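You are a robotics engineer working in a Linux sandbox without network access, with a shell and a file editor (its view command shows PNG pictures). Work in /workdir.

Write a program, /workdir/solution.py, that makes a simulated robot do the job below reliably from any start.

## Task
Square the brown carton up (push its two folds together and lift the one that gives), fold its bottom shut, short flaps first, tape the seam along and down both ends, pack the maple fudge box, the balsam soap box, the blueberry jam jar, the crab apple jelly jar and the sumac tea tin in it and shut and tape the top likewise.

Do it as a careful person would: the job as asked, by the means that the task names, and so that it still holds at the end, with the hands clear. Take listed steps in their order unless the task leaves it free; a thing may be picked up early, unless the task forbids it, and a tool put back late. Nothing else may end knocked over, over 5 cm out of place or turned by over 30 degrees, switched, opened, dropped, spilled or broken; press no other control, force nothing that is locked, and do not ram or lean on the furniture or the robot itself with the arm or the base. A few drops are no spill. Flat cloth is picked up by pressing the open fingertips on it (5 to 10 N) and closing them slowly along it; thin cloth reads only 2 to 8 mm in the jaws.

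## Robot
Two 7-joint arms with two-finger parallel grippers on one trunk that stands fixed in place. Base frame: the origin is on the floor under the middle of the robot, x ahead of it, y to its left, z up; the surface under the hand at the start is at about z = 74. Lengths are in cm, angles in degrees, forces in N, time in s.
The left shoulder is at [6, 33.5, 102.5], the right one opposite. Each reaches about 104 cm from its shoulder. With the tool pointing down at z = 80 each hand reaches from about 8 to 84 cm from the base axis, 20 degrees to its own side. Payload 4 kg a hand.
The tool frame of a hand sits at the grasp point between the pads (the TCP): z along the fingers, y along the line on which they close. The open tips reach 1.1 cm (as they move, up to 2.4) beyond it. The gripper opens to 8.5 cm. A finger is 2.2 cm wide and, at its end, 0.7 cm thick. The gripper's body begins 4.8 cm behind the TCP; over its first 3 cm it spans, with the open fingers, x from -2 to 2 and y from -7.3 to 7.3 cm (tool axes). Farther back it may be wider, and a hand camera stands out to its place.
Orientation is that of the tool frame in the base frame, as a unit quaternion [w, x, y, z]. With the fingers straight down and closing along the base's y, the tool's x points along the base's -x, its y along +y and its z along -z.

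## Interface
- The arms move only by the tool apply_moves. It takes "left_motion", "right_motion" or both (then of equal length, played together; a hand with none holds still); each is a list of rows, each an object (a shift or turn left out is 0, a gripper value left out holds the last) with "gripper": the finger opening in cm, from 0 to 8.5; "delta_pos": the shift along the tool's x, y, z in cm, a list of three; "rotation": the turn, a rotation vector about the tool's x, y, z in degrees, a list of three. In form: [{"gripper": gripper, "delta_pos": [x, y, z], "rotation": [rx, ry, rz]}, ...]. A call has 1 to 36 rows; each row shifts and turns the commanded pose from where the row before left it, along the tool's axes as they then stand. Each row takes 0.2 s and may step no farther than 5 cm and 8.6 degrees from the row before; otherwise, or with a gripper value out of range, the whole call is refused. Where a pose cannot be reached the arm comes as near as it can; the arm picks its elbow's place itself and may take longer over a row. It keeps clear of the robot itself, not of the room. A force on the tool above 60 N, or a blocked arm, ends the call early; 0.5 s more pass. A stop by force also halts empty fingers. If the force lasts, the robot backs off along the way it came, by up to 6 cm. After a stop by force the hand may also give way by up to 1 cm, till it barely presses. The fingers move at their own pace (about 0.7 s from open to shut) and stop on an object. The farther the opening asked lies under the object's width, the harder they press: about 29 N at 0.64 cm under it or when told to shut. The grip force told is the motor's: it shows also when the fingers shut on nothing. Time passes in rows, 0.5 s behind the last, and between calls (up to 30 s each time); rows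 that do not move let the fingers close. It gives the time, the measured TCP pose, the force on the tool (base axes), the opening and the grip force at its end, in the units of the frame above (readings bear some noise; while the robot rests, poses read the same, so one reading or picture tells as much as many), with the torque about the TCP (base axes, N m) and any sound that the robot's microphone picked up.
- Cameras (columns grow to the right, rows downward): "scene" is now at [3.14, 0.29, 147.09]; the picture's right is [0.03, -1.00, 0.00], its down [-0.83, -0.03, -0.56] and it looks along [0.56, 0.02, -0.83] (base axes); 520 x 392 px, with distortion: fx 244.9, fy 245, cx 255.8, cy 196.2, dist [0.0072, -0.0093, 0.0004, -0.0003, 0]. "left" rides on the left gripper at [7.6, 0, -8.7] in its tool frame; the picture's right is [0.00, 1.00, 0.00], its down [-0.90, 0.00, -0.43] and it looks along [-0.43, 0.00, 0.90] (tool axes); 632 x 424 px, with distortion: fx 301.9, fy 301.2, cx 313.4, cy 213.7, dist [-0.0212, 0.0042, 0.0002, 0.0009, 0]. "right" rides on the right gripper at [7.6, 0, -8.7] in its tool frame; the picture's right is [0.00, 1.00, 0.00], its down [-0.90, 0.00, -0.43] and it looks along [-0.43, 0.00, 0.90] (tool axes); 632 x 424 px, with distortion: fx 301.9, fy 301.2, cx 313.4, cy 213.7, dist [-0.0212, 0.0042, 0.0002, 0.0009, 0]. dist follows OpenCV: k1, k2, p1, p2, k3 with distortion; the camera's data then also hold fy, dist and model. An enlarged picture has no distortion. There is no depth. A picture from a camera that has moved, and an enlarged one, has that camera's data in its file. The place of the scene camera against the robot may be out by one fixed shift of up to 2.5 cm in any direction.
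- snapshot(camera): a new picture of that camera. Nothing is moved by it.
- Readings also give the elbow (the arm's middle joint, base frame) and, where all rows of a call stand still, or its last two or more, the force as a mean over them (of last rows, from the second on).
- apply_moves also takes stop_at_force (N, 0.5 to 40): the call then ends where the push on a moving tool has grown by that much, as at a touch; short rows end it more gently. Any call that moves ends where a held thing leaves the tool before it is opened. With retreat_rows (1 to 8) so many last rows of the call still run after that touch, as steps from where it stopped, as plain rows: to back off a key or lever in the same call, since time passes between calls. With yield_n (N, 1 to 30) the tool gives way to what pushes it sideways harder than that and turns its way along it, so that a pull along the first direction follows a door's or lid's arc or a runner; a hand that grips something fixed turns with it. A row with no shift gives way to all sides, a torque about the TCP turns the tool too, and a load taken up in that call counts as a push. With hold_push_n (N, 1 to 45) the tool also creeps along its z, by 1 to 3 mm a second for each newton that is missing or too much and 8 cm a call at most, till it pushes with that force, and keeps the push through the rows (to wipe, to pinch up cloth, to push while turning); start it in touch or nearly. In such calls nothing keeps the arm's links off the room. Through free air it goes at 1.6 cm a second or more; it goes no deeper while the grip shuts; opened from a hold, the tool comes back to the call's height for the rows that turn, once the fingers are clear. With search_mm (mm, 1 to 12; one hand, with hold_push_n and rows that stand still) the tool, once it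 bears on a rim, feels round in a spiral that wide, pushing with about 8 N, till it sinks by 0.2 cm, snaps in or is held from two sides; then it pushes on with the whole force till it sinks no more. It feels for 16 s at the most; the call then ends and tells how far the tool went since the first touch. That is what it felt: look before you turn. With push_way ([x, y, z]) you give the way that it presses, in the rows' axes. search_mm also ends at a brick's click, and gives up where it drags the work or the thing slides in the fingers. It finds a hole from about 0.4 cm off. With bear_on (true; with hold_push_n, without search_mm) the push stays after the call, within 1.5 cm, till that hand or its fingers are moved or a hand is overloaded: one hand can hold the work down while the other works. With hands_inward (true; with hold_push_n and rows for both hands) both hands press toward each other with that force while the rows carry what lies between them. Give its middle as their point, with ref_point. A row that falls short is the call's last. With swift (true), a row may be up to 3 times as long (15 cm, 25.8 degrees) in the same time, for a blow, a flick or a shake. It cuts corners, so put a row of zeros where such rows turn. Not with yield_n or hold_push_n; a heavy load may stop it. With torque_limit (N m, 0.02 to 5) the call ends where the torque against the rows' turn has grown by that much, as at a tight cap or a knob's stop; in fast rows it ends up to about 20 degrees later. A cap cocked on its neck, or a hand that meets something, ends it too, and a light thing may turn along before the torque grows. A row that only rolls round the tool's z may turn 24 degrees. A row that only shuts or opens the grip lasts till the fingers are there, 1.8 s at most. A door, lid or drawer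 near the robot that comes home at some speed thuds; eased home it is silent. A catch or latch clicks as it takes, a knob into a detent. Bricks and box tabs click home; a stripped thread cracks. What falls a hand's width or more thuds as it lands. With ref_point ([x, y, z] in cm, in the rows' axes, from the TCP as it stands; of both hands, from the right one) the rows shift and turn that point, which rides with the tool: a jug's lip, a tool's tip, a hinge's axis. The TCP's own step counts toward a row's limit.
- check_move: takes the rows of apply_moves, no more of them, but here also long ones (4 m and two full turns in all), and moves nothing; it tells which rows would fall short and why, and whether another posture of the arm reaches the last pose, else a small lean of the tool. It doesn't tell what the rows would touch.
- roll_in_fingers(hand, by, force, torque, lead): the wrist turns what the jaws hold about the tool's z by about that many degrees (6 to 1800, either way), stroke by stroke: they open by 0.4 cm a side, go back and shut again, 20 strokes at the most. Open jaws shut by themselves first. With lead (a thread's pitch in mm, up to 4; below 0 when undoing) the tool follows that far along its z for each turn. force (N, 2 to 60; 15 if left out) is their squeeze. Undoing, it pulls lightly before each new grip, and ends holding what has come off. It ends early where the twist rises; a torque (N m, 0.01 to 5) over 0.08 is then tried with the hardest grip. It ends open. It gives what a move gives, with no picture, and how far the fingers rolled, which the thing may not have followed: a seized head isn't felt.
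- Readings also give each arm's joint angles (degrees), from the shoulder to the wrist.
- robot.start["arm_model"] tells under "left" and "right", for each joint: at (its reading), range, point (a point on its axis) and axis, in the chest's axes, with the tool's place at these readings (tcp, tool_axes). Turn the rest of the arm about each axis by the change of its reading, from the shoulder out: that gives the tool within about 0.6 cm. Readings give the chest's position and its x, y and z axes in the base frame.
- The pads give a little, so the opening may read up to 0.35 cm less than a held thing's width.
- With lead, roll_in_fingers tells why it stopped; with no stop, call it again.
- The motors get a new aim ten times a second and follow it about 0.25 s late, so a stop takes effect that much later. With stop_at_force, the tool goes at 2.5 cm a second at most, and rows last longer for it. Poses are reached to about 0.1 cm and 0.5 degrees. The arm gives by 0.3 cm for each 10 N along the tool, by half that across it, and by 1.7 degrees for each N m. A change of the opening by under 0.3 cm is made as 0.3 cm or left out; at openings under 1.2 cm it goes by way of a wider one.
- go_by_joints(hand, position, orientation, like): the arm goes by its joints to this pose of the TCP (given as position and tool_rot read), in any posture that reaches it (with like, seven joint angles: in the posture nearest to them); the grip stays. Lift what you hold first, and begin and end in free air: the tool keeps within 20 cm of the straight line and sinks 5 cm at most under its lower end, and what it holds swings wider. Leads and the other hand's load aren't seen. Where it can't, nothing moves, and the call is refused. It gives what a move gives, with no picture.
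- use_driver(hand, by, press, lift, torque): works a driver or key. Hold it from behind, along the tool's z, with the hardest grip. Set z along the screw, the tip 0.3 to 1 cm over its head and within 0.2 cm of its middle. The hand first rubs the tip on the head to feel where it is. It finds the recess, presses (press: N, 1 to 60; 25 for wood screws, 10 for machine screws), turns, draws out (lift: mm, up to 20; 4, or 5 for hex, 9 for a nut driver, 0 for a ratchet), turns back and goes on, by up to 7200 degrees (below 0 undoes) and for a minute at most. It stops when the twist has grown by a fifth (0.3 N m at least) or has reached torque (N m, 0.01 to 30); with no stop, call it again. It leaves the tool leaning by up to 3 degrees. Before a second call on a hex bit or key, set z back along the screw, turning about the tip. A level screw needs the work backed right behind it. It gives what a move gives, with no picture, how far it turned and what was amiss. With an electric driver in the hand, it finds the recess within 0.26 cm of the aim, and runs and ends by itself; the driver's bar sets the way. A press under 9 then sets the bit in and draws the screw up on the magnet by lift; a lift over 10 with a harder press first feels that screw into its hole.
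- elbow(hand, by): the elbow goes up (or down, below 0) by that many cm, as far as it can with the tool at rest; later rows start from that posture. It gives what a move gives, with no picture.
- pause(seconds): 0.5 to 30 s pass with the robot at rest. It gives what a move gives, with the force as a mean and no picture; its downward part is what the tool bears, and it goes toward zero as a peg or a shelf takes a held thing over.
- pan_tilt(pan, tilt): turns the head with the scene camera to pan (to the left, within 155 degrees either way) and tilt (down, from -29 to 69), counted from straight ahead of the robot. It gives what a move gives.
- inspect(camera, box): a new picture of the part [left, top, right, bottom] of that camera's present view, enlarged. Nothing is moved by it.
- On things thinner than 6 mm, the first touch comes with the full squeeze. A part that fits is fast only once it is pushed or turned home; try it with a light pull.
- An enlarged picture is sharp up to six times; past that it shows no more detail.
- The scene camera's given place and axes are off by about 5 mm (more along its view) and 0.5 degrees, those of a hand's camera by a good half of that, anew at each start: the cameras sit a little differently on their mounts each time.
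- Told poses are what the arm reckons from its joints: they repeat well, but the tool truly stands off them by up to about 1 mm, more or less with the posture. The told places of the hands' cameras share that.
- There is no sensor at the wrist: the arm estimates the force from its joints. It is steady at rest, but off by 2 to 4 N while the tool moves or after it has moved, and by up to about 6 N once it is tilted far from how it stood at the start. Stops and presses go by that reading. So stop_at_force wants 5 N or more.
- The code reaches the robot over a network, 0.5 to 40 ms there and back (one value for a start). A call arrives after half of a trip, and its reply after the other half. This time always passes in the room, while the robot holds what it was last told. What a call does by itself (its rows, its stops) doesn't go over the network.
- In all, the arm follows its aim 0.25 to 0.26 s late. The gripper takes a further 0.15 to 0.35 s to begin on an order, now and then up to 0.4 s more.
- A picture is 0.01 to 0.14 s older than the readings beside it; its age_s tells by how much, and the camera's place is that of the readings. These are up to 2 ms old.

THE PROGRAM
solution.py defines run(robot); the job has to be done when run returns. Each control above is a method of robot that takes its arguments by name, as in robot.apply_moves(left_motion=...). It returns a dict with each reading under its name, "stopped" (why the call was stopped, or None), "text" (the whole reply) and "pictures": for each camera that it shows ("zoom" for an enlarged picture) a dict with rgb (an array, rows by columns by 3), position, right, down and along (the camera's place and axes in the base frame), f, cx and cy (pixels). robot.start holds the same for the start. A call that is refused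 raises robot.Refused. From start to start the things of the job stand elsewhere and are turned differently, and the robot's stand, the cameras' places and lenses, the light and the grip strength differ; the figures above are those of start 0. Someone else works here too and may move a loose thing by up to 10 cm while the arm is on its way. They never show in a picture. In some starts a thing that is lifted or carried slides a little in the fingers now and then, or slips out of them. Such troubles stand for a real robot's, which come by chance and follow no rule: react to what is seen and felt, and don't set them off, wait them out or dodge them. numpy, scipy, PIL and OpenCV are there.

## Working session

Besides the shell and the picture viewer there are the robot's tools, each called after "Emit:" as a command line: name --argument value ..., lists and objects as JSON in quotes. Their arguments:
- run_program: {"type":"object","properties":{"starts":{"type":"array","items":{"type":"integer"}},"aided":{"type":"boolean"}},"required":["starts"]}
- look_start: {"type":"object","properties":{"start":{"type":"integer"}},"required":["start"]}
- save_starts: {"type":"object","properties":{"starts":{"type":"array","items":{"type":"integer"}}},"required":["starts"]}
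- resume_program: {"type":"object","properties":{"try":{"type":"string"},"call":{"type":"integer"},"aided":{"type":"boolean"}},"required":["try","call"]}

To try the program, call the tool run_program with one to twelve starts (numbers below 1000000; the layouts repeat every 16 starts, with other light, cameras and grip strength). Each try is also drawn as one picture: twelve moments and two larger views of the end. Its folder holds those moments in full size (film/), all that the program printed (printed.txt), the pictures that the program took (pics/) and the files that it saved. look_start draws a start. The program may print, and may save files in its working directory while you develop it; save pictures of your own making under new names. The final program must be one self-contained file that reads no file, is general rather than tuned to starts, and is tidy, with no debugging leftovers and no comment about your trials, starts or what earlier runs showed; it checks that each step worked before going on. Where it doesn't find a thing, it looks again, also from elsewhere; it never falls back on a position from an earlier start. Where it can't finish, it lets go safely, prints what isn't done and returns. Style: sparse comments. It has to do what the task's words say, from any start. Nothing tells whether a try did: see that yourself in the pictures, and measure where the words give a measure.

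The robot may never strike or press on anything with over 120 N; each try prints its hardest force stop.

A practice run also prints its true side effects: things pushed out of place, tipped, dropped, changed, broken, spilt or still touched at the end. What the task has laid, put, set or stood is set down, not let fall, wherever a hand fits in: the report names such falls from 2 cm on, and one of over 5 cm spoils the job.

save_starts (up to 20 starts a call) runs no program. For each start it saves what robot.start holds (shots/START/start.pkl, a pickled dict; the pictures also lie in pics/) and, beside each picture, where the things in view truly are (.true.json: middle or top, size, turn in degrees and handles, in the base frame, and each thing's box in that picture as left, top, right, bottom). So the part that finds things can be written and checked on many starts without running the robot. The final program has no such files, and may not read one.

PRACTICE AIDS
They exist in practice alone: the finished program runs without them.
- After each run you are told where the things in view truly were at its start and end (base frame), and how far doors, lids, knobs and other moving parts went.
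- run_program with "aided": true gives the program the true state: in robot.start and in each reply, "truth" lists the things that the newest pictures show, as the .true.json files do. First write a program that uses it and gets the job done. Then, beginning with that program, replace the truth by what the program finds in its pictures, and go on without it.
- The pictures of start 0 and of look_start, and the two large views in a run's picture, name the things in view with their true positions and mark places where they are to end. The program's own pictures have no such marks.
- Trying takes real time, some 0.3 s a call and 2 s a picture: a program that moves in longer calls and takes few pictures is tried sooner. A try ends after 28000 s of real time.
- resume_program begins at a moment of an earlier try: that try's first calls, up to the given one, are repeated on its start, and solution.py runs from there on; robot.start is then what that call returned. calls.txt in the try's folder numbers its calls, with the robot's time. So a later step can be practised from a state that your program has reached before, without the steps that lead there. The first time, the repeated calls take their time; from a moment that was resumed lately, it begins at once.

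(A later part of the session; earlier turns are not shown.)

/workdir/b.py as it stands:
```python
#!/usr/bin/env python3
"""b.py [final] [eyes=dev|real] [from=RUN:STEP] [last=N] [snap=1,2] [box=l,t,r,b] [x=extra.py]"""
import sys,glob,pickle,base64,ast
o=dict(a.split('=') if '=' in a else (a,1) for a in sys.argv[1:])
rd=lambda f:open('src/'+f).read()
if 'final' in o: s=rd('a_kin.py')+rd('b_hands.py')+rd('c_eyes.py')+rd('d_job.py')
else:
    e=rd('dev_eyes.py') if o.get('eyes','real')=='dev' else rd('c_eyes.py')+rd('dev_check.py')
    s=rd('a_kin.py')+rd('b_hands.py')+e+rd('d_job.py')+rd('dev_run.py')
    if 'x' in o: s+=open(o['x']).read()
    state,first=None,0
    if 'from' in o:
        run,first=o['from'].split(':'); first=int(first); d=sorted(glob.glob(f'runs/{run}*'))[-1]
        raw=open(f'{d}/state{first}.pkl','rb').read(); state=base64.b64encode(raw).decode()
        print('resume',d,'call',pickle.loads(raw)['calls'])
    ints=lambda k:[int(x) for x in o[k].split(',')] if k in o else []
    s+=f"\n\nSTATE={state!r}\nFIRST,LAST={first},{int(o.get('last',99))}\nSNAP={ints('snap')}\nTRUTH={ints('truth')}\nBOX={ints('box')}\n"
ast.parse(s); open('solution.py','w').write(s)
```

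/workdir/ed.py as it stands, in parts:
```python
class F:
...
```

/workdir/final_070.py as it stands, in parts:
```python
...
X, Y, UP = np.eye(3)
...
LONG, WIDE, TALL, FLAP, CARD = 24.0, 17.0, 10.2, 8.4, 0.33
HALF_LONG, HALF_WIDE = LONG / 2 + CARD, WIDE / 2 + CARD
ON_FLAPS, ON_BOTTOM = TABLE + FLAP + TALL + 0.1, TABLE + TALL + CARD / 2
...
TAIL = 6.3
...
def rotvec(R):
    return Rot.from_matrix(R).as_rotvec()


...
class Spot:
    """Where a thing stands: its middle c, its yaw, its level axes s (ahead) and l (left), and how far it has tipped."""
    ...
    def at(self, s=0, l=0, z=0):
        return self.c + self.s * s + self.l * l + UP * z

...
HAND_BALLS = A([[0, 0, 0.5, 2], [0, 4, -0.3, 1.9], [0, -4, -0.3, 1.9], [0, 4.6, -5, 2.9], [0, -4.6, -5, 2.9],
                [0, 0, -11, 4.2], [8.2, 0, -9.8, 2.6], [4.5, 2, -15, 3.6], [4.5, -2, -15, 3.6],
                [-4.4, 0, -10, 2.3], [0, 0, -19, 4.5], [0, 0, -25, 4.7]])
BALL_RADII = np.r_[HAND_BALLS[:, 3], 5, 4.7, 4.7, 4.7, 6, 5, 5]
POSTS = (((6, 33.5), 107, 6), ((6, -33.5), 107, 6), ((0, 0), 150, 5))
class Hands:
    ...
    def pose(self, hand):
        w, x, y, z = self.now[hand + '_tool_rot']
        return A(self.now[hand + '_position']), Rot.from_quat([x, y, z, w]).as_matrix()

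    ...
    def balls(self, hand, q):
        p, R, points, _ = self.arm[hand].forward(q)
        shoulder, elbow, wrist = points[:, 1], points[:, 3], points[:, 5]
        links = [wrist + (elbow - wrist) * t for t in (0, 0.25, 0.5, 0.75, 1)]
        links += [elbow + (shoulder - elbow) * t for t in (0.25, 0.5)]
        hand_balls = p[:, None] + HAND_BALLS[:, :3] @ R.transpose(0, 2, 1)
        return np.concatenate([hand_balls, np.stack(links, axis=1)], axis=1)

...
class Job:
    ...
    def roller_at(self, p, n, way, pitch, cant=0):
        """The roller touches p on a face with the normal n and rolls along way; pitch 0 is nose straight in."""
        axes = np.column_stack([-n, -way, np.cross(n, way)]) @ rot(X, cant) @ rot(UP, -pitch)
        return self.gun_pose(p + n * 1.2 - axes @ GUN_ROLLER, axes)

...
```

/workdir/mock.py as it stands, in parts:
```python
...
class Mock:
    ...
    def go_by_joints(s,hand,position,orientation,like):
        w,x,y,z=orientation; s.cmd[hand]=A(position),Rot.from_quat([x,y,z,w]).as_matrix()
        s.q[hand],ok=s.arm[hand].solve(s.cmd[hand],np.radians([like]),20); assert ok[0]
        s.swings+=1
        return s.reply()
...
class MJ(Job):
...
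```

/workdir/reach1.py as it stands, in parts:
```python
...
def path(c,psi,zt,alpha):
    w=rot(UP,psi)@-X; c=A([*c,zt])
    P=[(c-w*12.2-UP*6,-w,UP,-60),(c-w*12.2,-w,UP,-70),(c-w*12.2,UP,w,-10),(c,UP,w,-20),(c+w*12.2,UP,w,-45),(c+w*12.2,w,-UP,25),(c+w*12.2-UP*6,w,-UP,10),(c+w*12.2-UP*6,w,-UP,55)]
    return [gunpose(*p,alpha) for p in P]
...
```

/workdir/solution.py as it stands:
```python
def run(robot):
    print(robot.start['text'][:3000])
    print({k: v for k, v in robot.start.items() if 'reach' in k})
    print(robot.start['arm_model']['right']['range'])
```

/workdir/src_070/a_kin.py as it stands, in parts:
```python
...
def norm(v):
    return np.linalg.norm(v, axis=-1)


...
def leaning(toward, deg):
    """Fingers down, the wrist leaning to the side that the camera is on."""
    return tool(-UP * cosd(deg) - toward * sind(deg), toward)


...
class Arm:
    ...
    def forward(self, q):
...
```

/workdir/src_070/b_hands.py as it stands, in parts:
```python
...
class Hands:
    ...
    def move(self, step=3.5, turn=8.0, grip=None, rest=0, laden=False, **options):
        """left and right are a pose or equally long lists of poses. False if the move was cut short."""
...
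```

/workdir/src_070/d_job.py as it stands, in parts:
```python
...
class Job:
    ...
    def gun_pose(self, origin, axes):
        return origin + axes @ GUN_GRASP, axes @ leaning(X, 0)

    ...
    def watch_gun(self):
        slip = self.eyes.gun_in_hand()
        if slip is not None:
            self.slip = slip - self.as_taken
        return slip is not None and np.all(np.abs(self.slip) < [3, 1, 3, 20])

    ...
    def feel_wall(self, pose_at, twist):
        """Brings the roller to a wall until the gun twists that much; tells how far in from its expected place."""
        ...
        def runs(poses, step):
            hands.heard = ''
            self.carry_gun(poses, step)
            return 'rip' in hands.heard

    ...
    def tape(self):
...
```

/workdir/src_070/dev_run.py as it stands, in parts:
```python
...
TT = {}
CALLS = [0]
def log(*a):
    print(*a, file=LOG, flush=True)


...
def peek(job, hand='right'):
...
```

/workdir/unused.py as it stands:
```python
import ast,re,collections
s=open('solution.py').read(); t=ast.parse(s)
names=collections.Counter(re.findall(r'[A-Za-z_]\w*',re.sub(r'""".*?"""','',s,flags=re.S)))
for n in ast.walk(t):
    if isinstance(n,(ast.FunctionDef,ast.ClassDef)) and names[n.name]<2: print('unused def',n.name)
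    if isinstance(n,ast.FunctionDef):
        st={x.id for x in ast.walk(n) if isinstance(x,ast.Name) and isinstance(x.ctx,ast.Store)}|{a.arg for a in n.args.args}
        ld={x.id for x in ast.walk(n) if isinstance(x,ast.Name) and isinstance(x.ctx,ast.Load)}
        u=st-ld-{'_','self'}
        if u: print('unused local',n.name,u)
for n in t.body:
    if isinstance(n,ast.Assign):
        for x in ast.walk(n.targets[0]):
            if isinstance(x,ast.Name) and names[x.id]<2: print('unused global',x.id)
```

Emit:
resume_program --try "073_start121" --call 185

```text
start 121: the program ran to its end; ended at 422 s after 0 calls; force stops 0; side effects: gift carton front bottom is still touched; gift tape gun is still touched; picture: runs/074_start121/film.png
truly, at the start (base frame, cm): brown carton middle [45.2, -6.0, 74.2], turned -97.0 degrees; maple fudge box middle [39.0, 21.6, 75.7], turned -175.0 degrees; brown carton inside top [40.7, -5.4, 82.8], turned -97.0 degrees; balsam soap box middle [46.8, 12.6, 75.4], turned -97.0 degrees; blueberry jam jar middle [25.6, 8.4, 77.0], turned 78.0 degrees; crab apple jelly jar middle [28.0, 23.1, 77.0], turned -141.0 degrees; sumac tea tin middle [58.6, 10.9, 77.1], turned -121.0 degrees; brown carton left wall middle [45.6, -2.5, 74.9], turned to 2.0 degrees (shut 90.0, open 0.0); brown carton back wall middle [43.2, -22.8, 75.2], turned to 178.0 degrees (shut 90.0, open 0.0); brown carton front bottom flap middle [35.8, -4.9, 74.2], turned to 0.0 degrees (shut 90.0, open 0.0); brown carton left bottom flap middle [36.6, -1.4, 74.9], turned to 0.0 degrees (shut 90.0, open 0.0); brown carton left top flap middle [54.5, -3.5, 74.9], turned to 0.0 degrees (shut 90.0, open 0.0); brown carton front top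 flap middle [54.5, -7.1, 74.2], turned to 0.0 degrees (shut 90.0, open 0.0); brown carton back bottom flap middle [33.9, -21.7, 75.2], turned to 0.0 degrees (shut 90.0, open 0.0); brown carton back top flap middle [52.5, -23.9, 75.2], turned to 0.0 degrees (shut 90.0, open 0.0); carton leaflet middle [71.6, -18.0, 87.3], turned -106.0 degrees
truly, at the end (base frame, cm): brown carton middle [37.2, 4.5, 87.6], turned -149.0 degrees; maple fudge box middle [39.0, 21.6, 75.7], turned -175.0 degrees; brown carton inside top [41.7, -3.0, 92.1], turned -149.0 degrees; balsam soap box middle [52.1, 24.1, 75.4], turned -97.0 degrees; blueberry jam jar middle [25.1, 12.0, 77.0], turned 78.0 degrees; crab apple jelly jar middle [28.0, 23.1, 77.0], turned -141.0 degrees; sumac tea tin middle [61.2, 16.1, 77.1], turned -120.0 degrees; brown carton front bottom flap middle [39.4, 0.8, 92.7], turned to 90.3 degrees (shut 90.0, open 0.0); red tape gun middle [18.0, -17.3, 102.0], turned 30.0 degrees; brown carton left bottom flap middle [48.1, 1.0, 92.3], turned to 90.0 degrees (shut 90.0, open 0.0); brown carton right bottom flap middle [34.7, -7.3, 92.3], turned to 90.0 degrees (shut 90.0, open 0.0); brown carton back bottom flap middle [43.3, -7.1, 92.7], turned to 90.2 degrees (shut 90.0, open 0.0); brown carton left wall middle [51.8, 3.1, 87.6], turned to 87.7 degrees (shut 90.0, open 0.0); brown carton right wall middle [30.9, -9.4, 87.6], turned to 87.7 degrees (shut 90.0, open 0.0); brown carton front top flap middle [37.2, 4.5, 78.3], turned to -0.7 degrees (shut 90.0, open 0.0); brown carton back wall middle [45.5, -10.8, 87.6], turned to 92.3 degrees (shut 90.0, open 0.0)
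truly, parts that move: brown carton left wall turns from 90 (shut) to 0 (open) degrees: 2 at the start, 2 to 90.2 on the way, 87.7 at the end; brown carton back wall turns from 90 (shut) to 0 (open) degrees: 178 at the start, 89.8 to 178 on the way, 92.3 at the end; brown carton front bottom flap turns from 90 (shut) to 0 (open) degrees: 0 at the start, -3.5 to 90.3 on the way, 90.3 at the end; brown carton left bottom flap turns from 90 (shut) to 0 (open) degrees: 0 at the start, 0 to 134.7 on the way, 90 at the end; brown carton left top flap turns from 90 (shut) to 0 (open) degrees: 0 at the start, 0 to 0 on the way, 0 at the end; brown carton front top flap turns from 90 (shut) to 0 (open) degrees: 0 at the start, -0.7 to 1.1 on the way, -0.7 at the end; brown carton back bottom flap turns from 90 (shut) to 0 (open) degrees: 0 at the start, -0.2 to 90.3 on the way, 90.2 at the end; brown carton back top flap turns from 90 (shut) to 0 (open) degrees: 0 at the start, 0 to 2.6 on the way, 2.5 at the end
time_s: 422.0
left_position: [37.78, 3.51, 95.13]
left_tool_rot: [0.203, 0.479, 0.846, -0.112]
left_force: [-1.6, 1.5, 22.0]
left_still pressing with: 22
left_torque: [0.12, -0.36, 0.23]
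left_finger_gap: 5.19
left_grip_force: 5.4
left_joint angles: [-22.6, 38.5, -87.8, 121.3, 61.9, 42.2, 141.2]
left_elbow: [29.31, 44.0, 135.8]
right_position: [13.63, -19.72, 101.83]
right_tool_rot: [-0.649, 0.721, 0.04, -0.239]
right_force: [0.1, 0.5, -4.5]
right_torque: [-0.21, 0.17, -0.07]
right_finger_gap: 2.2
right_grip_force: 22.6
right_joint angles: [-79.6, 66.6, -65.7, 142.3, -15.1, 59.5, 20.4]
right_elbow: [12.0, -70.9, 119.71]
right hand out of reach, approached as far as the arm can: row 22 (row 22: the arm would meet the robot's body; short by 0.7 cm and 2.0 degrees)
right joints allow a turn about the tool's z of: [0.0, -70.0]
chest position: [-0.0, -0.0, 102.5]
chest axes: [[1.0, 0.0, 0.0002], [0.0, 1.0, 0.0], [-0.0002, 0.0, 1.0]]
head pan, tilt: [-4.9, 57.0]
{'right hand out of reach, approached as far as the arm can': "row 22 (row 22: the arm would meet the robot's body; short by 0.7 cm and 2.0 degrees)"}
[[-175.0, 175.0], [-126.0, 126.0], [-175.0, 175.0], [2.0, 145.0], [-175.0, 175.0], [-117.0, 117.0], [-175.0, 175.0]]
```

```bash
cd /workdir && cp final_070.py solution.py && cat > t_121.py <<'E'
import mock
from mock import *
np.set_printoptions(precision=1,suppress=True,linewidth=150)
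r=Mock(9); j=r.job=MJ(r); H=j.hands
q=np.radians([[-79.6, 66.6, -65.7, 142.3, -15.1, 59.5, 20.4]])
p,R,pts,ax=H.arm['right'].forward(q)
print(p,R[0].round(2)*10); print(pts[0])
b=H.balls('right',q)[0]
for i in range(len(b)):
    print(i,b[i],[round(float(np.hypot(norm(b[i,:2]-f),max(b[i,2]-t,0))-rr-BALL_RADII[i]),1) for f,t,rr in POSTS])
E
python3 t_121.py; sed -n 1,30p src/a_kin.py; ls runs/074_start121/film
```

```text
[[ 13.7 -19.7 101.8]] [[ 8.8 -2.5 -4. ]
 [ 3.7 -1.5  9.2]
 [-2.9 -9.6 -0.4]]
[[  6.  -33.   89.6]
 [  5.5 -33.1 102.5]
 [  8.3 -52.2 110.8]
 [ 12.  -70.9 119.7]
 [ 21.3 -55.7 108.9]
 [ 25.9 -48.1 103.1]
 [ 19.3 -32.8 102.4]]
0 [ 13.5 -19.3 101.8] [45.3, 8.1, 16.5]
1 [ 12.8 -20.6  98. ] [46.7, 6.6, 17.4]
2 [ 14.8 -19.4 105.7] [45.7, 8.7, 17.5]
3 [ 14.5 -25.   97.6] [50.2, 3.1, 21.0]
4 [ 16.8 -23.6 106.4] [49.2, 5.8, 21.1]
5 [ 18.  -29.8 102.3] [54.3, 2.4, 25.7]
6 [ 24.8 -25.7  99.8] [53.5, 11.8, 28.1]
7 [ 23.1 -32.1  99.2] [58.2, 7.5, 31.0]
8 [ 24.1 -31.5 103.1] [57.9, 8.6, 31.1]
9 [ 13.8 -30.5 103.5] [56.2, 0.0, 26.2]
10 [ 21.2 -37.2 102.6] [61.8, 5.1, 33.3]
11 [ 23.6 -42.7 102.9] [67.5, 9.1, 39.1]
12 [ 25.9 -48.1 103.1] [73.0, 13.7, 44.7]
13 [ 22.5 -53.8 107.3] [78.2, 15.5, 48.6]
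14 [ 19.  -59.5 111.4] [83.3, 18.7, 52.8]
15 [ 15.5 -65.2 115.5] [88.9, 23.5, 57.3]
16 [ 12.  -70.9 119.7] [93.4, 28.0, 60.9]
17 [ 10.4 -61.5 115.4] [84.4, 18.5, 52.3]
18 [  8.7 -52.  111.1] [74.7, 8.2, 42.7]
"""Squares up a flat carton, shuts and tapes its bottom, packs five goods, shuts and tapes its top."""
import re
from collections import namedtuple

import cv2
import numpy as np
from scipy.optimize import least_squares
from scipy.spatial.transform import Rotation as Rot

A = np.array
X, Y, UP = np.eye(3)
HANDS = ('left', 'right')
SIDE = {'left': 1, 'right': -1}

TABLE = 74.0
# The carton: inside length and width, the height from flap hinge to flap hinge, the flaps and the card.
LONG, WIDE, TALL, FLAP, CARD = 24.0, 17.0, 10.2, 8.4, 0.33
HALF_LONG, HALF_WIDE = LONG / 2 + CARD, WIDE / 2 + CARD
ON_FLAPS, ON_BOTTOM = TABLE + FLAP + TALL + 0.1, TABLE + TALL + CARD / 2
# Length, width and height of the goods, in the order of packing.
GOODS = {'maple fudge box': (8.5, 5.0, 3.5), 'balsam soap box': (7.5, 4.8, 2.8), 'blueberry jam jar': (4.8, 4.8, 6.0),
         'crab apple jelly jar': (4.8, 4.8, 6.0), 'sumac tea tin': (5.1, 5.1, 6.2)}
# The tape gun, from the middle of its handle, x toward its nose and z up as it lies.
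GUN_LEVEL = TABLE + 2.8
GUN_GRASP, GUN_HUB, GUN_ROLLER = A([4.6, 0, 0]), A([12.29, 2.62, 2.4]), A([22.94, -3.38, 0])
# How far the tape goes down the end walls.
TAIL = 6.3


class Trouble(Exception):
00_0s.png
01_25s.png
02_53s.png
03_77s.png
04_95s.png
05_123s.png
06_149s.png
07_188s.png
08_228s.png
09_297s.png
10_348s.png
11_422s.png
```

View /workdir/runs/074_start121/film.png

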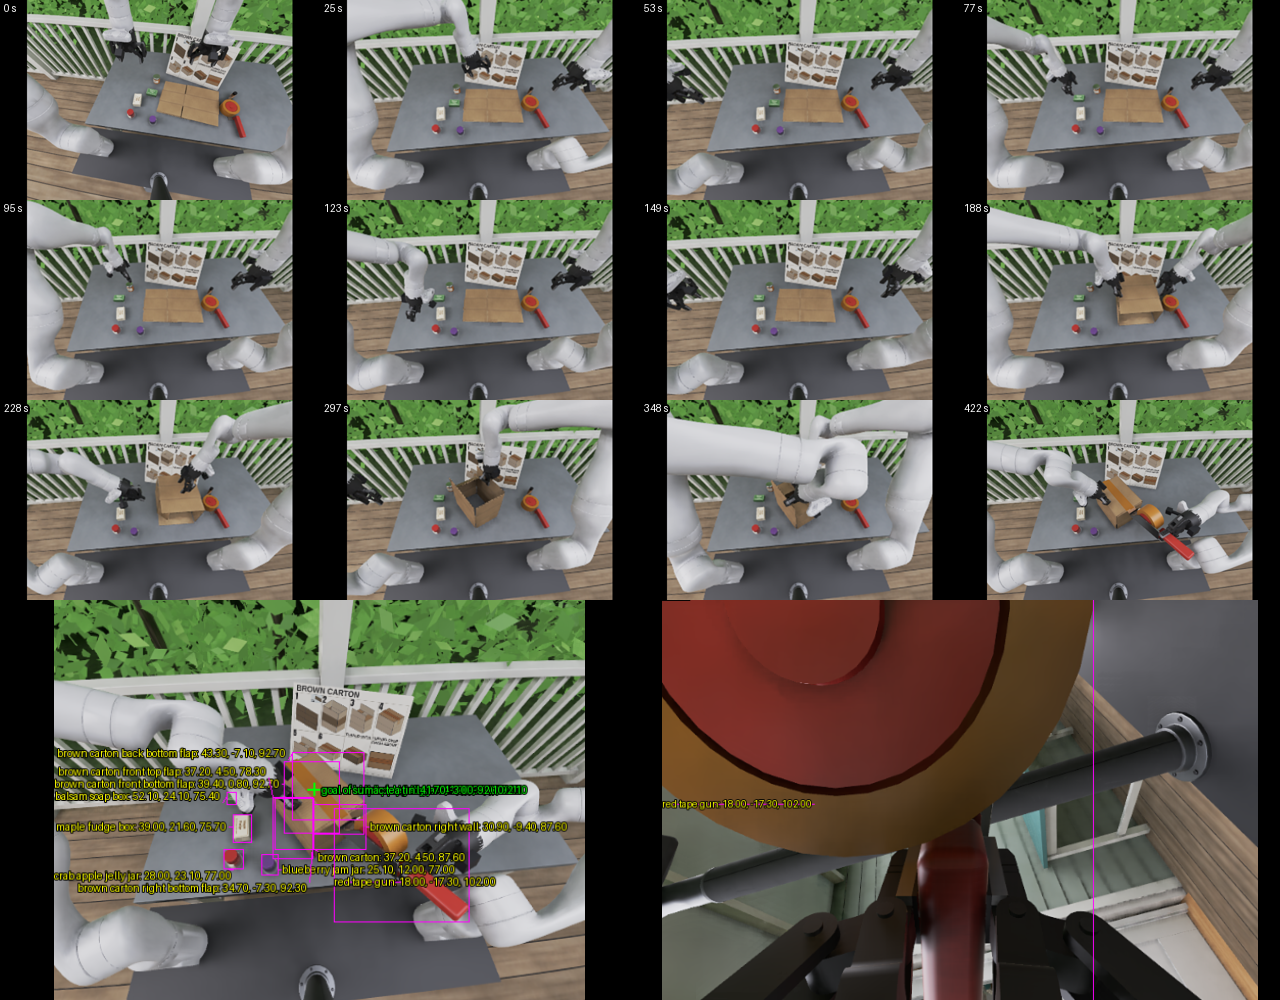

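```bash
cd /workdir && cat final_070.py > solution.py && cat >> solution.py <<'E'


def run(robot):
    job = Job(robot); H = job.hands
    box = Spot([41.35, -3.15, ON_FLAPS], 31)
    s = box.s; near = box.at(z=CARD / 2) - s * HALF_LONG
    print(H.pose('right')[0], job.roller_at(near - s - UP * .5, UP, -s, -30)[0])
    def on_near(depth, below=1.5, pitch=12):
        return job.roller_at(near + s * depth - UP * below, -s, -UP, pitch)
    for wall in (0, 1, 2):
      for pitch in (12, 18, 24, 30):
        poses = [H.aim['right'], on_near(-wall - 1.6, -0.6, 50), on_near(-wall - 1.6, -0.6, pitch), on_near(-wall - 1.6, 1.5, pitch), on_near(-wall - 1.5, TAIL, pitch + 8)]
        rows = [{'delta_pos': (a[1].T @ (b[0] - a[0])).tolist(), 'rotation': np.degrees(rotvec(a[1].T @ b[1])).tolist()} for a, b in zip(poses, poses[1:])]
        r = robot.check_move(right_motion=rows)
        room = []
        for p, R in poses[1:]:
            b = p + HAND_BALLS[:, :3] @ R.T
            room.append(round(float((np.hypot(norm(b[:, :2] - POSTS[1][0]), np.maximum(b[:, 2] - 107, 0)) - 6 - HAND_BALLS[:, 3]).min()), 1))
        print(wall, pitch, room, list(r) if pitch == 12 else '', r['text'][:330].replace('\n', ' | '))
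E
```

```text
(no output)
```

Emit:
resume_program --try "073_start121" --call 184

```text
start 121: the program ran to its end; ended at 417 s after 12 calls; force stops 0; side effects: gift carton front bottom is still touched; gift tape gun is still touched; picture: runs/075_start121/film.png
truly, at the start (base frame, cm): brown carton middle [45.2, -6.0, 74.2], turned -97.0 degrees; maple fudge box middle [39.0, 21.6, 75.7], turned -175.0 degrees; brown carton inside top [40.7, -5.4, 82.8], turned -97.0 degrees; balsam soap box middle [46.8, 12.6, 75.4], turned -97.0 degrees; blueberry jam jar middle [25.6, 8.4, 77.0], turned 78.0 degrees; crab apple jelly jar middle [28.0, 23.1, 77.0], turned -141.0 degrees; sumac tea tin middle [58.6, 10.9, 77.1], turned -121.0 degrees; brown carton left wall middle [45.6, -2.5, 74.9], turned to 2.0 degrees (shut 90.0, open 0.0); brown carton back wall middle [43.2, -22.8, 75.2], turned to 178.0 degrees (shut 90.0, open 0.0); brown carton front bottom flap middle [35.8, -4.9, 74.2], turned to 0.0 degrees (shut 90.0, open 0.0); brown carton left bottom flap middle [36.6, -1.4, 74.9], turned to 0.0 degrees (shut 90.0, open 0.0); brown carton left top flap middle [54.5, -3.5, 74.9], turned to 0.0 degrees (shut 90.0, open 0.0); brown carton front top flap middle [54.5, -7.1, 74.2], turned to 0.0 degrees (shut 90.0, open 0.0); brown carton back bottom flap middle [33.9, -21.7, 75.2], turned to 0.0 degrees (shut 90.0, open 0.0); brown carton back top flap middle [52.5, -23.9, 75.2], turned to 0.0 degrees (shut 90.0, open 0.0); carton leaflet middle [71.6, -18.0, 87.3], turned -106.0 degrees
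truly, at the end (base frame, cm): brown carton middle [37.2, 4.5, 87.6], turned -149.0 degrees; maple fudge box middle [39.0, 21.6, 75.7], turned -175.0 degrees; brown carton inside top [41.7, -3.0, 92.1], turned -149.0 degrees; balsam soap box middle [52.1, 24.1, 75.4], turned -97.0 degrees; blueberry jam jar middle [25.1, 12.0, 77.0], turned 78.0 degrees; crab apple jelly jar middle [28.0, 23.1, 77.0], turned -141.0 degrees; sumac tea tin middle [61.2, 16.1, 77.1], turned -120.0 degrees; brown carton front bottom flap middle [39.4, 0.8, 92.7], turned to 90.3 degrees (shut 90.0, open 0.0); red tape gun middle [27.4, -11.6, 108.2], turned 28.0 degrees; brown carton left bottom flap middle [48.1, 1.0, 92.3], turned to 90.0 degrees (shut 90.0, open 0.0); brown carton right bottom flap middle [34.7, -7.3, 92.3], turned to 90.0 degrees (shut 90.0, open 0.0); brown carton back bottom flap middle [43.3, -7.1, 92.7], turned to 90.3 degrees (shut 90.0, open 0.0); brown carton left wall middle [51.9, 3.1, 87.6], turned to 87.7 degrees (shut 90.0, open 0.0); brown carton right wall middle [30.9, -9.4, 87.6], turned to 87.7 degrees (shut 90.0, open 0.0); brown carton front top flap middle [37.2, 4.5, 78.3], turned to -0.7 degrees (shut 90.0, open 0.0); brown carton back wall middle [45.5, -10.8, 87.6], turned to 92.3 degrees (shut 90.0, open 0.0)
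truly, parts that move: brown carton left wall turns from 90 (shut) to 0 (open) degrees: 2 at the start, 2 to 90.2 on the way, 87.7 at the end; brown carton back wall turns from 90 (shut) to 0 (open) degrees: 178 at the start, 89.8 to 178 on the way, 92.3 at the end; brown carton front bottom flap turns from 90 (shut) to 0 (open) degrees: 0 at the start, -3.5 to 90.3 on the way, 90.3 at the end; brown carton left bottom flap turns from 90 (shut) to 0 (open) degrees: 0 at the start, 0 to 134.7 on the way, 90 at the end; brown carton left top flap turns from 90 (shut) to 0 (open) degrees: 0 at the start, 0 to 0 on the way, 0 at the end; brown carton front top flap turns from 90 (shut) to 0 (open) degrees: 0 at the start, -0.7 to 1.1 on the way, -0.7 at the end; brown carton back bottom flap turns from 90 (shut) to 0 (open) degrees: 0 at the start, -0.2 to 90.3 on the way, 90.3 at the end; brown carton back top flap turns from 90 (shut) to 0 (open) degrees: 0 at the start, 0 to 2.6 on the way, 2.5 at the end
[ 24.07 -13.42 111.46] [ 24.5728066  -13.23075481 111.13790591]
0 12 [9.4, 1.2, 1.2, 2.6] ['stopped', 'text', 'every row is in reach', 'pictures'] every row is in reach
0 18 [9.4, 2.2, 2.2, 3.8]  every row is in reach
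0 24 [9.4, 3.3, 3.3, 5.3]  every row is in reach
0 30 [9.4, 4.7, 4.7, 6.9]  every row is in reach
1 12 [8.4, 0.2, 0.2, 1.6] ['stopped', 'text', 'every row is in reach', 'pictures'] every row is in reach
1 18 [8.4, 1.2, 1.2, 2.9]  every row is in reach
1 24 [8.4, 2.3, 2.3, 4.3]  every row is in reach
1 30 [8.4, 3.7, 3.7, 5.9]  every row is in reach
2 12 [7.4, -0.7, -0.7, 0.7] ['stopped', 'text', 'right hand would fall short', 'pictures'] right hand would fall short: row 2 (row 2: the arm would meet the robot's body; short by 1.1 cm and 3.0 degrees; another posture of the arm reaches the last pose)
2 18 [7.4, 0.2, 0.2, 1.9]  every row is in reach
2 24 [7.4, 1.4, 1.4, 3.3]  every row is in reach
2 30 [7.4, 2.7, 2.7, 4.9]  every row is in reach
```

```bash
cd /workdir && cat > /tmp/e.py <<'E'
import sys; sys.path.insert(0,'/workdir')
from ed import F
b=F('b_hands.py')
b('''

class Hands:''','''

def as_rows(poses):
    return [{'delta_pos': (a[1].T @ (b[0] - a[0])).tolist(), 'rotation': np.degrees(rotvec(a[1].T @ b[1])).tolist()}
            for a, b in zip(poses, poses[1:])]


class Hands:''')
b('''                poses = [self.aim[h]] + todo[h][:36]
                rows[h + '_motion'] = [{'delta_pos': (a[1].T @ (b[0] - a[0])).tolist(),
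                                        'rotation': np.degrees(rotvec(a[1].T @ b[1])).tolist()}
                                       for a, b in zip(poses, poses[1:])]
''','''                rows[h + '_motion'] = as_rows([self.aim[h]] + todo[h][:36])
''')
b('''    def go(self, **how):''','''    def reaches(self, hand, poses):
        reply = self.robot.check_move(**{hand + '_motion': as_rows([self.aim[hand]] + poses)})
        return not any('fall short' in key for key in reply)

    def go(self, **how):''')
d=F('d_job.py')
d('''    def carry_gun(self, poses, step=0.8, turn=4):
        """Moves the gun as if it sat in the fingers just as it was taken."""
        def made_up_for(pose):
            axes = pose[1] @ leaning(X, 0).T
            hub, axes = pose[0] + axes @ (GUN_HUB - GUN_GRASP), axes @ rot(Y, -self.slip[3])
            return self.gun_pose(hub - axes @ (GUN_HUB + self.slip[:3]), axes)

        if not self.hands.move(right=[made_up_for(pose) for pose in poses], step=step, turn=turn, laden=True):
''','''    def despite_slip(self, pose):
        """The hand's pose that puts the gun where it would be if it sat in the fingers just as it was taken."""
        axes = pose[1] @ leaning(X, 0).T
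        hub, axes = pose[0] + axes @ (GUN_HUB - GUN_GRASP), axes @ rot(Y, -self.slip[3])
        return self.gun_pose(hub - axes @ (GUN_HUB + self.slip[:3]), axes)

    def carry_gun(self, poses, step=0.8, turn=4):
        if not self.hands.move(right=[self.despite_slip(pose) for pose in poses], step=step, turn=turn, laden=True):
''')
d('''        def on_near(depth, below=1.5, pitch=12):
            return self.roller_at(near + s * depth - UP * below, -s, -UP, pitch)
''','''        def on_near(depth, below, pitch):
            return self.roller_at(near + s * depth - UP * below, -s, -UP, pitch)

        def round_corner(depth, pitch):
            return [on_near(depth, -0.6, 50), on_near(depth, -0.6, pitch)]
''')
d('''        self.carry_gun([on_near(-wall - 1.6, -0.6, 50), on_near(-wall - 1.6, -0.6)], 0.8, 6)
        self.watch_gun()
        self.carry_gun([on_near(-wall - 1.5)])
        deep = self.feel_wall(lambda depth: on_near(depth - wall), 0.22) - wall + firmer
        down = runs([on_near(deep + 0.4), on_near(deep + 0.75, TAIL)], 0.5)
        # Drawing the gun away parts the tape.
        self.carry_gun([on_near(deep - 1.5, TAIL, 20), on_near(deep - 2.5, 1, 35), on_near(deep - 3, -5, 45)], 1.5, 6)
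''','''        # A steeper gun keeps the hand off the robot's shoulder.
        for pitch in (12, 16, 20, 24, 28):
            if hands.reaches('right', [self.despite_slip(pose) for pose in round_corner(-wall - 2.2, pitch)]):
                break
        self.carry_gun(round_corner(-wall - 1.6, pitch), 0.8, 6)
        self.watch_gun()
        self.carry_gun([on_near(-wall - 1.5, 1.5, pitch)])
        deep = self.feel_wall(lambda depth: on_near(depth - wall, 1.5, pitch), 0.11 + 0.009 * pitch) - wall + firmer
        down = runs([on_near(deep + 0.4, 1.5, pitch), on_near(deep + 0.75, TAIL, pitch)], 0.5)
        # Drawing the gun away parts the tape.
        away = [on_near(deep - 1.5, TAIL, pitch + 8), on_near(deep - 2.5, 1, 35), on_near(deep - 3, -5, 45)]
        self.carry_gun(away, 1.5, 6)
''')
E
cat ed.py; python3 /tmp/e.py; diff -r src src_070 | wc -l; cat src/dev_run.py | cut -c1-170
```

```text
class F:
    def __init__(s,f): s.f='src/'+f if '/' not in f else f; s.s=open(s.f).read()
    def __call__(s,a,b,n=1):
        assert s.s.count(a)==n,(s.s.count(a),a)
        s.s=s.s.replace(a,b); open(s.f,'w').write(s.s)
    def cut(s,a,b,new):
        i=s.s.index(a); j=s.s.index(b,i) if b else len(s.s); s.s=s.s[:i]+new+s.s[j:]; open(s.f,'w').write(s.s)
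66


import base64, json, pickle, sys, time, traceback
LOG = open('log.txt', 'w')
TT = {}
CALLS = [0]


def log(*a):
    print(*a, file=LOG, flush=True)


def keep(kind, r, T=None):
    for cam, pic in r['pictures'].items():
        pic = dict(pic)
        pic['png'] = cv2.imencode('.png', pic.pop('rgb')[..., ::-1])[1].tobytes()
        with open('data.pkl', 'ab') as f:
            pickle.dump({'kind': kind, 'cam': cam, 'call': CALLS[0], 'pic': pic, 'truth': r.get('truth'),
                         'now': {k: v for k, v in r.items() if k not in ('pictures', 'truth', 'text')}}, f)


def brief(truth):
    T = {t['name'].replace('brown carton ', ''): t for t in truth or []}
    c = T.get('brown carton')
    ab = lambda n: ''.join(w[0] for w in n.split())
    return (('%s %s/%s ' % (c['centre'], round(c['yaw']), c['tilt']) if c else '') +
            ' '.join('%s=%.0f' % (ab(n), t['now']) for n, t in sorted(T.items()) if 'now' in t and ('lap' in n or n == 'left wall')))


class Counted:
    def __init__(self, robot):
        self._r, self.start, self.Refused, self.step = robot, robot.start, robot.Refused, -1

    def __getattr__(self, name):
        f = getattr(self._r, name)

        def call(**kw):
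            CALLS[0] += 1
            where = [fr for fr in traceback.extract_stack()[:-1] if fr.name not in ('move', 'go', 'swing', 'grip', 'bear', 'lift_off', 'roll', 'travel', 'see', 'park', 'c
            try:
                r = f(**kw)
            except self.Refused as e:
                log(CALLS[0], name, 'REFUSED', str(e)[:150])
                raise
            if r.get('truth'):
                TT.update({t['name']: dict(t, call=CALLS[0]) for t in r['truth']})
            if name in ('snapshot', 'inspect'):
                keep([fr.name for fr in traceback.extract_stack()[:-1] if fr.name not in ('wide', 'close_up', 'from_hand', '<listcomp>')][-1], r)
                return r
            hs = [h for h in HANDS if h + '_motion' in kw or kw.get('hand') == h]
            text = ' '.join('%s%s F%s g%.1f/%.0f' % (h[0], np.round(r[h + '_position'], 1).tolist(), np.round(r[h + '_force']).astype(int).tolist(), r[h + '_finger_gap'],
            log(CALLS[0], 't%.0f' % r.get('time_s', 0), '%s:%d' % (where.name, where.lineno), name[:4], text, r.get('stopped') or '', r.get('heard') or '',
                *[k for k in r if 'reach' in k or 'leant' in k], *(['q%s' % np.round(r[h + '_joint angles']).astype(int).tolist() for h in hs] if name != 'apply_moves' or
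            if name == 'apply_moves' and self.step in SNAP:
                CALLS[0] += 1
                s = self._r.inspect(camera='scene', box=BOX) if BOX else self._r.snapshot(camera='scene')
                log('   ', CALLS[0], brief(s.get('truth')))
            return r
        return call


def run(robot):
    robot = Counted(robot)
    job = Job(robot)
    if STATE:
        st = pickle.loads(base64.b64decode(STATE))
        CALLS[0] = st['calls']
        fix = lambda v: Spot(*v[1:]) if isinstance(v, tuple) and len(v) and isinstance(v[0], str) and v[0] == 'Spot' else {k: fix(x) for k, x in v.items()} if isinstance(
        job.__dict__.update(fix(st['job'])); job.eyes.__dict__.update(fix(st['eyes']))
        job.eyes.picture['rgb'] = np.zeros((392, 520, 3), np.uint8)
        job.hands.blocks, job.hands.aim = st['blocks'], st['aim']
    for i, (name, step) in enumerate(job.steps()):
        if not FIRST <= i <= LAST:
            continue
        robot.step = i
        flat = lambda v: ('Spot', v.c, v.yaw) if isinstance(v, Spot) else {k: flat(x) for k, x in v.items()} if isinstance(v, dict) else tuple(map(flat, v)) if isinstance
        part = lambda o: flat({k: v for k, v in o.__dict__.items() if k not in ('hands', 'eyes', 'robot', 'picture')} | ({'picture': dict(o.picture, rgb=None)} if hasattr
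        pickle.dump({'calls': CALLS[0], 'job': part(job), 'eyes': part(job.eyes), 'blocks': job.hands.blocks, 'aim': job.hands.aim}, open('state%d.pkl' % i, 'wb'))
        log('=== step', i, name, 'after call', CALLS[0])
        try:
            job.do(step) if hasattr(job, 'do') else step()
        except (Trouble, robot.Refused) as trouble:
            print('Stopped in step', i, name, ':', trouble, 'line', traceback.extract_tb(sys.exc_info()[2])[-2].lineno, 'call', CALLS[0])
            log('STOP', trouble)
            robot.snapshot(camera='scene')
            job.let_go()
            break
        except Exception:
            log(traceback.format_exc())
            print('CRASH in step', i, traceback.format_exc()[-300:])
            break
    else:
        i += 1
        pickle.dump({'calls': CALLS[0], 'job': part(job), 'eyes': part(job.eyes), 'blocks': job.hands.blocks, 'aim': job.hands.aim}, open('state%d.pkl' % (LAST + 1), 'wb'
        print('done; calls', CALLS[0], 'cpu %.0f' % time.process_time())
    robot.snapshot(camera='scene')


def peek(job, hand='right'):
    hands, box = job.hands, job.box
    for end in (1, -1):
        pose = box.at(end * (HALF_LONG + 3), 0, 3.5), leaning(end * box.s, 0)
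        try:
            hands.travel(hand, [shifted(pose, UP * 5), pose], gap=8.5)
            hands.go(**{hand: pose})
            r = hands.robot.snapshot(camera=hand)
            cv2.imwrite('peek%d_%d.png' % (CALLS[0], end), r['pictures'][hand]['rgb'][..., ::-1])
            hands.go(**{hand: shifted(pose, UP * 5)})
        except Trouble as t:
            log('PEEK', t)
    hands.park(hand)
    v = job.eyes.close_up(box, HALF_LONG + 3, HALF_WIDE + 3, box.c[2])
```

```bash
cd /workdir && python3 - <<'E'
from ed import F
F('dev_run.py')("""            if r.get('truth'):
                TT""","""            if name == 'check_move':
                log(CALLS[0], 'check', r['text'][:120])
                return r
            if r.get('truth'):
                TT""")
F('./mock.py')("    def go_by_joints(","    def check_move(s,**k): return {}\n    def go_by_joints(")
E
cat x_peek.py; cat > x_steep.py <<'E'


Hands.reaches = lambda self, hand, poses: False
_tape = Job.tape
def tape(self):
    _tape(self)
    peek(self)
Job.tape = tape
E
./b.py eyes=real from=069_start105:6 last=6 x=x_steep.py; python3 mock.py 9
```

```text
_tape = Job.tape
Job.tape = lambda self: (_tape(self), peek(self))
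resume runs/069_start105 call 137
9 ok work [41.  -2.4] 32 cant [(6, 2.5), (16, 2.1)] calls 306 rows 1960 swings 64 T~825 cpu 20 bals[47, 13]>[53, 24] suma[59, 11]>[61, 15] blue[26, 8]>[25, 13] flat+5.2
     folding the first short flap {'room': 1.2} ('left', 4, [33.0, -8.0, 80.0], [0.3, -0.8, -0.5], ['go'])
     taping the bottom {'post': 1.3} 
     taping the top {'post': 1.3, 'low': 4.9} 
```

Emit:
resume_program --try "069_start105" --call 137 --aided true

```text
start 105: the program ran to its end; ended at 473 s after 83 calls; force stops 0; side effects: none; picture: runs/076_start105/film.png
truly, at the start (base frame, cm): brown carton middle [45.2, -5.9, 74.2], turned -97.0 degrees; maple fudge box middle [39.0, 21.6, 75.7], turned -175.0 degrees; brown carton inside top [40.7, -5.4, 82.8], turned -97.0 degrees; balsam soap box middle [46.8, 12.7, 75.4], turned -97.0 degrees; blueberry jam jar middle [25.6, 8.4, 77.0], turned 78.0 degrees; crab apple jelly jar middle [27.9, 23.1, 77.0], turned -141.0 degrees; sumac tea tin middle [58.6, 11.0, 77.1], turned -121.0 degrees; brown carton back top flap middle [52.5, -23.9, 75.2], turned to 0.0 degrees (shut 90.0, open 0.0); brown carton back wall middle [43.2, -22.8, 75.2], turned to 178.0 degrees (shut 90.0, open 0.0); carton leaflet middle [71.6, -18.0, 87.3], turned -106.0 degrees; brown carton front top flap middle [54.5, -7.0, 74.2], turned to 0.0 degrees (shut 90.0, open 0.0); brown carton back bottom flap middle [33.9, -21.7, 75.2], turned to 0.0 degrees (shut 90.0, open 0.0); brown carton left top flap middle [54.5, -3.5, 74.9], turned to 0.0 degrees (shut 90.0, open 0.0); brown carton left wall middle [45.6, -2.5, 74.9], turned to 2.0 degrees (shut 90.0, open 0.0); red tape gun middle [38.2,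 -42.1, 76.9], turned 8.0 degrees; brown carton front bottom flap middle [35.8, -4.8, 74.2], turned to 0.0 degrees (shut 90.0, open 0.0)
truly, at the end (base frame, cm): brown carton middle [37.6, 4.2, 87.6], turned -150.0 degrees; maple fudge box middle [39.0, 21.6, 75.7], turned -175.0 degrees; brown carton inside top [42.0, -3.3, 92.1], turned -150.0 degrees; balsam soap box middle [54.1, 23.1, 75.4], turned -98.0 degrees; blueberry jam jar middle [25.6, 8.4, 77.0], turned 78.0 degrees; crab apple jelly jar middle [27.9, 23.1, 77.0], turned -141.0 degrees; sumac tea tin middle [62.9, 16.0, 77.1], turned -116.0 degrees; red tape gun middle [38.3, -41.8, 76.9], turned 8.0 degrees; brown carton right wall middle [31.2, -9.6, 87.6], turned to 87.7 degrees (shut 90.0, open 0.0); brown carton right bottom flap middle [35.0, -7.5, 92.3], turned to 90.0 degrees (shut 90.0, open 0.0); brown carton back wall middle [45.8, -11.1, 87.6], turned to 92.3 degrees (shut 90.0, open 0.0); brown carton back bottom flap middle [43.6, -7.3, 92.7], turned to 90.1 degrees (shut 90.0, open 0.0); brown carton right top flap middle [31.2, -9.6, 78.7], turned to -0.0 degrees (shut 90.0, open 0.0); brown carton back top flap middle [45.8, -11.0, 78.3], turned to 0.9 degrees (shut 90.0, open 0.0)
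truly, parts that move: brown carton back top flap turns from 90 (shut) to 0 (open) degrees: 0 at the start, -0.8 to 1.3 on the way, 0.9 at the end; brown carton back wall turns from 90 (shut) to 0 (open) degrees: 178 at the start, 89.5 to 178 on the way, 92.3 at the end; brown carton front top flap turns from 90 (shut) to 0 (open) degrees: 0 at the start, -0.4 to 1.1 on the way, 0.2 at the end; brown carton back bottom flap turns from 90 (shut) to 0 (open) degrees: 0 at the start, -0.3 to 90.3 on the way, 90.1 at the end; brown carton left top flap turns from 90 (shut) to 0 (open) degrees: 0 at the start, 0 to 0 on the way, 0 at the end; brown carton left wall turns from 90 (shut) to 0 (open) degrees: 2 at the start, 2 to 90.5 on the way, 87.7 at the end; brown carton front bottom flap turns from 90 (shut) to 0 (open) degrees: 0 at the start, -3.5 to 90.3 on the way, 90.2 at the end; brown carton left bottom flap turns from 90 (shut) to 0 (open) degrees: 0 at the start, 0 to 133.3 on the way, 90 at the end
done; calls 219 cpu 12
```

```bash
cd /workdir && grep -n "lay_tape\|feel_wall\|carry" runs/076_start105/log.txt | cut -c1-190 | tail -22; ls runs/076_start105/peek*; python3 - <<'E'
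import cv2,glob,numpy as np
cv2.imwrite('v/m.png',np.hstack([cv2.imread(f) for f in sorted(glob.glob('runs/076_start105/peek*'))]))
E
```

```text
20:156 t341 feel_wall:1779 appl r[56.1,7.0,104.6] F[-2,2,-3] g2.2/40   
21:157 t341 feel_wall:1779 appl r[55.9,6.8,104.6] F[-2,2,-4] g2.2/40   
22:158 t342 feel_wall:1779 appl r[55.7,6.7,104.6] F[0,3,-4] g2.2/40   
23:159 t345 lay_tape:1815 appl r[55.8,5.6,110.7] F[5,5,-4] g2.3/40  rip, rip 
24:160 t348 lay_tape:1819 appl r[49.3,0.8,111.8] F[1,4,-1] g2.2/40  rip 
26:162 t351 lay_tape:1822 appl r[42.1,-3.2,112.2] F[-1,3,5] g2.2/40  rip, rip 
27:163 t352 lay_tape:1825 appl l[34.3,-7.9,95.8] F[-1,0,-1] g7.1/0 stopped in row 4 (left hand): the held thing left the tool; the commanded pose is now the measured one  
28:164 t354 lay_tape:1825 appl l[34.5,-8.0,98.5] F[0,0,-1] g7.1/0   
29:165 t357 lay_tape:1826 appl l[38.5,3.4,95.5] F[0,2,2] g5.0/0   
30:166 t359 lay_tape:1827 appl l[38.6,3.2,95.2] F[0,2,21] g5.2/4   
32:168 t365 lay_tape:1830 appl r[24.6,-13.4,111.0] F[-2,3,-5] g2.2/40  rip, rip, rip, rip 
33:169 t369 lay_tape:1835 appl r[15.7,-18.5,104.9] F[-1,3,-4] g2.2/40   
35:171 t370 lay_tape:1837 appl r[15.7,-18.6,103.0] F[-3,2,-4] g2.2/40   
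36:172 t371 feel_wall:1779 appl r[16.1,-18.4,102.9] F[-3,2,-5] g2.2/40   
37:173 t372 feel_wall:1779 appl r[16.3,-18.2,103.0] F[-3,1,-5] g2.2/40   
38:174 t372 feel_wall:1779 appl r[16.6,-18.1,102.9] F[-3,2,-5] g2.2/40   
39:175 t373 feel_wall:1779 appl r[16.9,-17.9,102.9] F[-3,2,-4] g2.2/40   
40:176 t374 feel_wall:1779 appl r[17.1,-17.8,102.9] F[-2,2,-4] g2.2/40   
41:177 t375 feel_wall:1779 appl r[17.2,-17.6,103.0] F[-5,0,-4] g2.2/39   
42:178 t377 lay_tape:1839 appl r[17.6,-17.3,98.2] F[-8,-2,-4] g2.2/40  rip 
43:179 t380 lay_tape:1842 appl r[18.2,-17.1,113.3] F[-2,2,-5] g2.2/40  snap 
44:180 t383 lay_tape:1843 appl r[52.1,-17.2,114.6] F[-1,2,-4] g2.2/40   
runs/076_start105/peek210_1.png
runs/076_start105/peek215_-1.png
```

View /workdir/v/m.png

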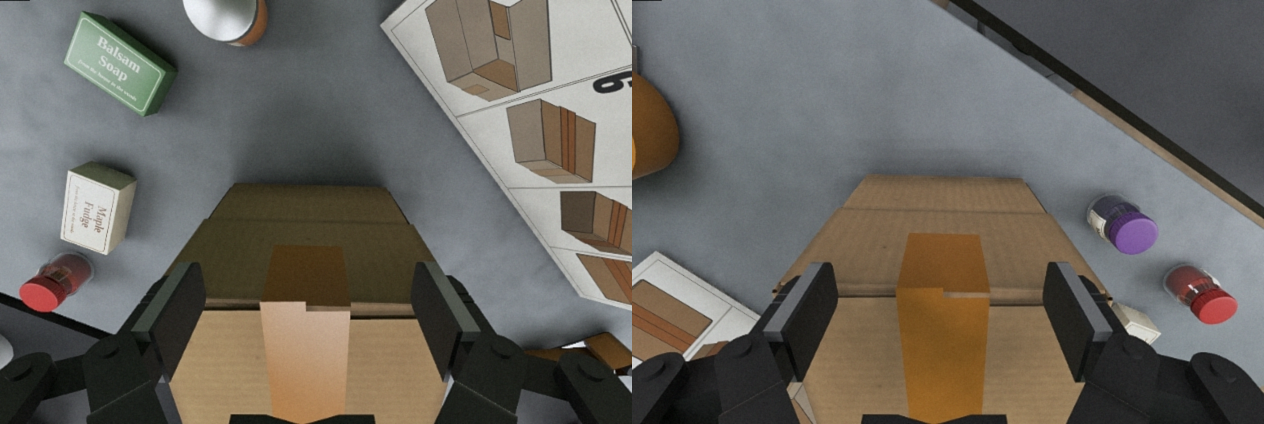

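```bash
cd /workdir && ./b.py final && awk 'length>120' solution.py | wc -l && python3 unused.py; rm -rf src_077; cp -r src src_077; wc -l solution.py
```

```text
0
unused def run
1832 solution.py
```

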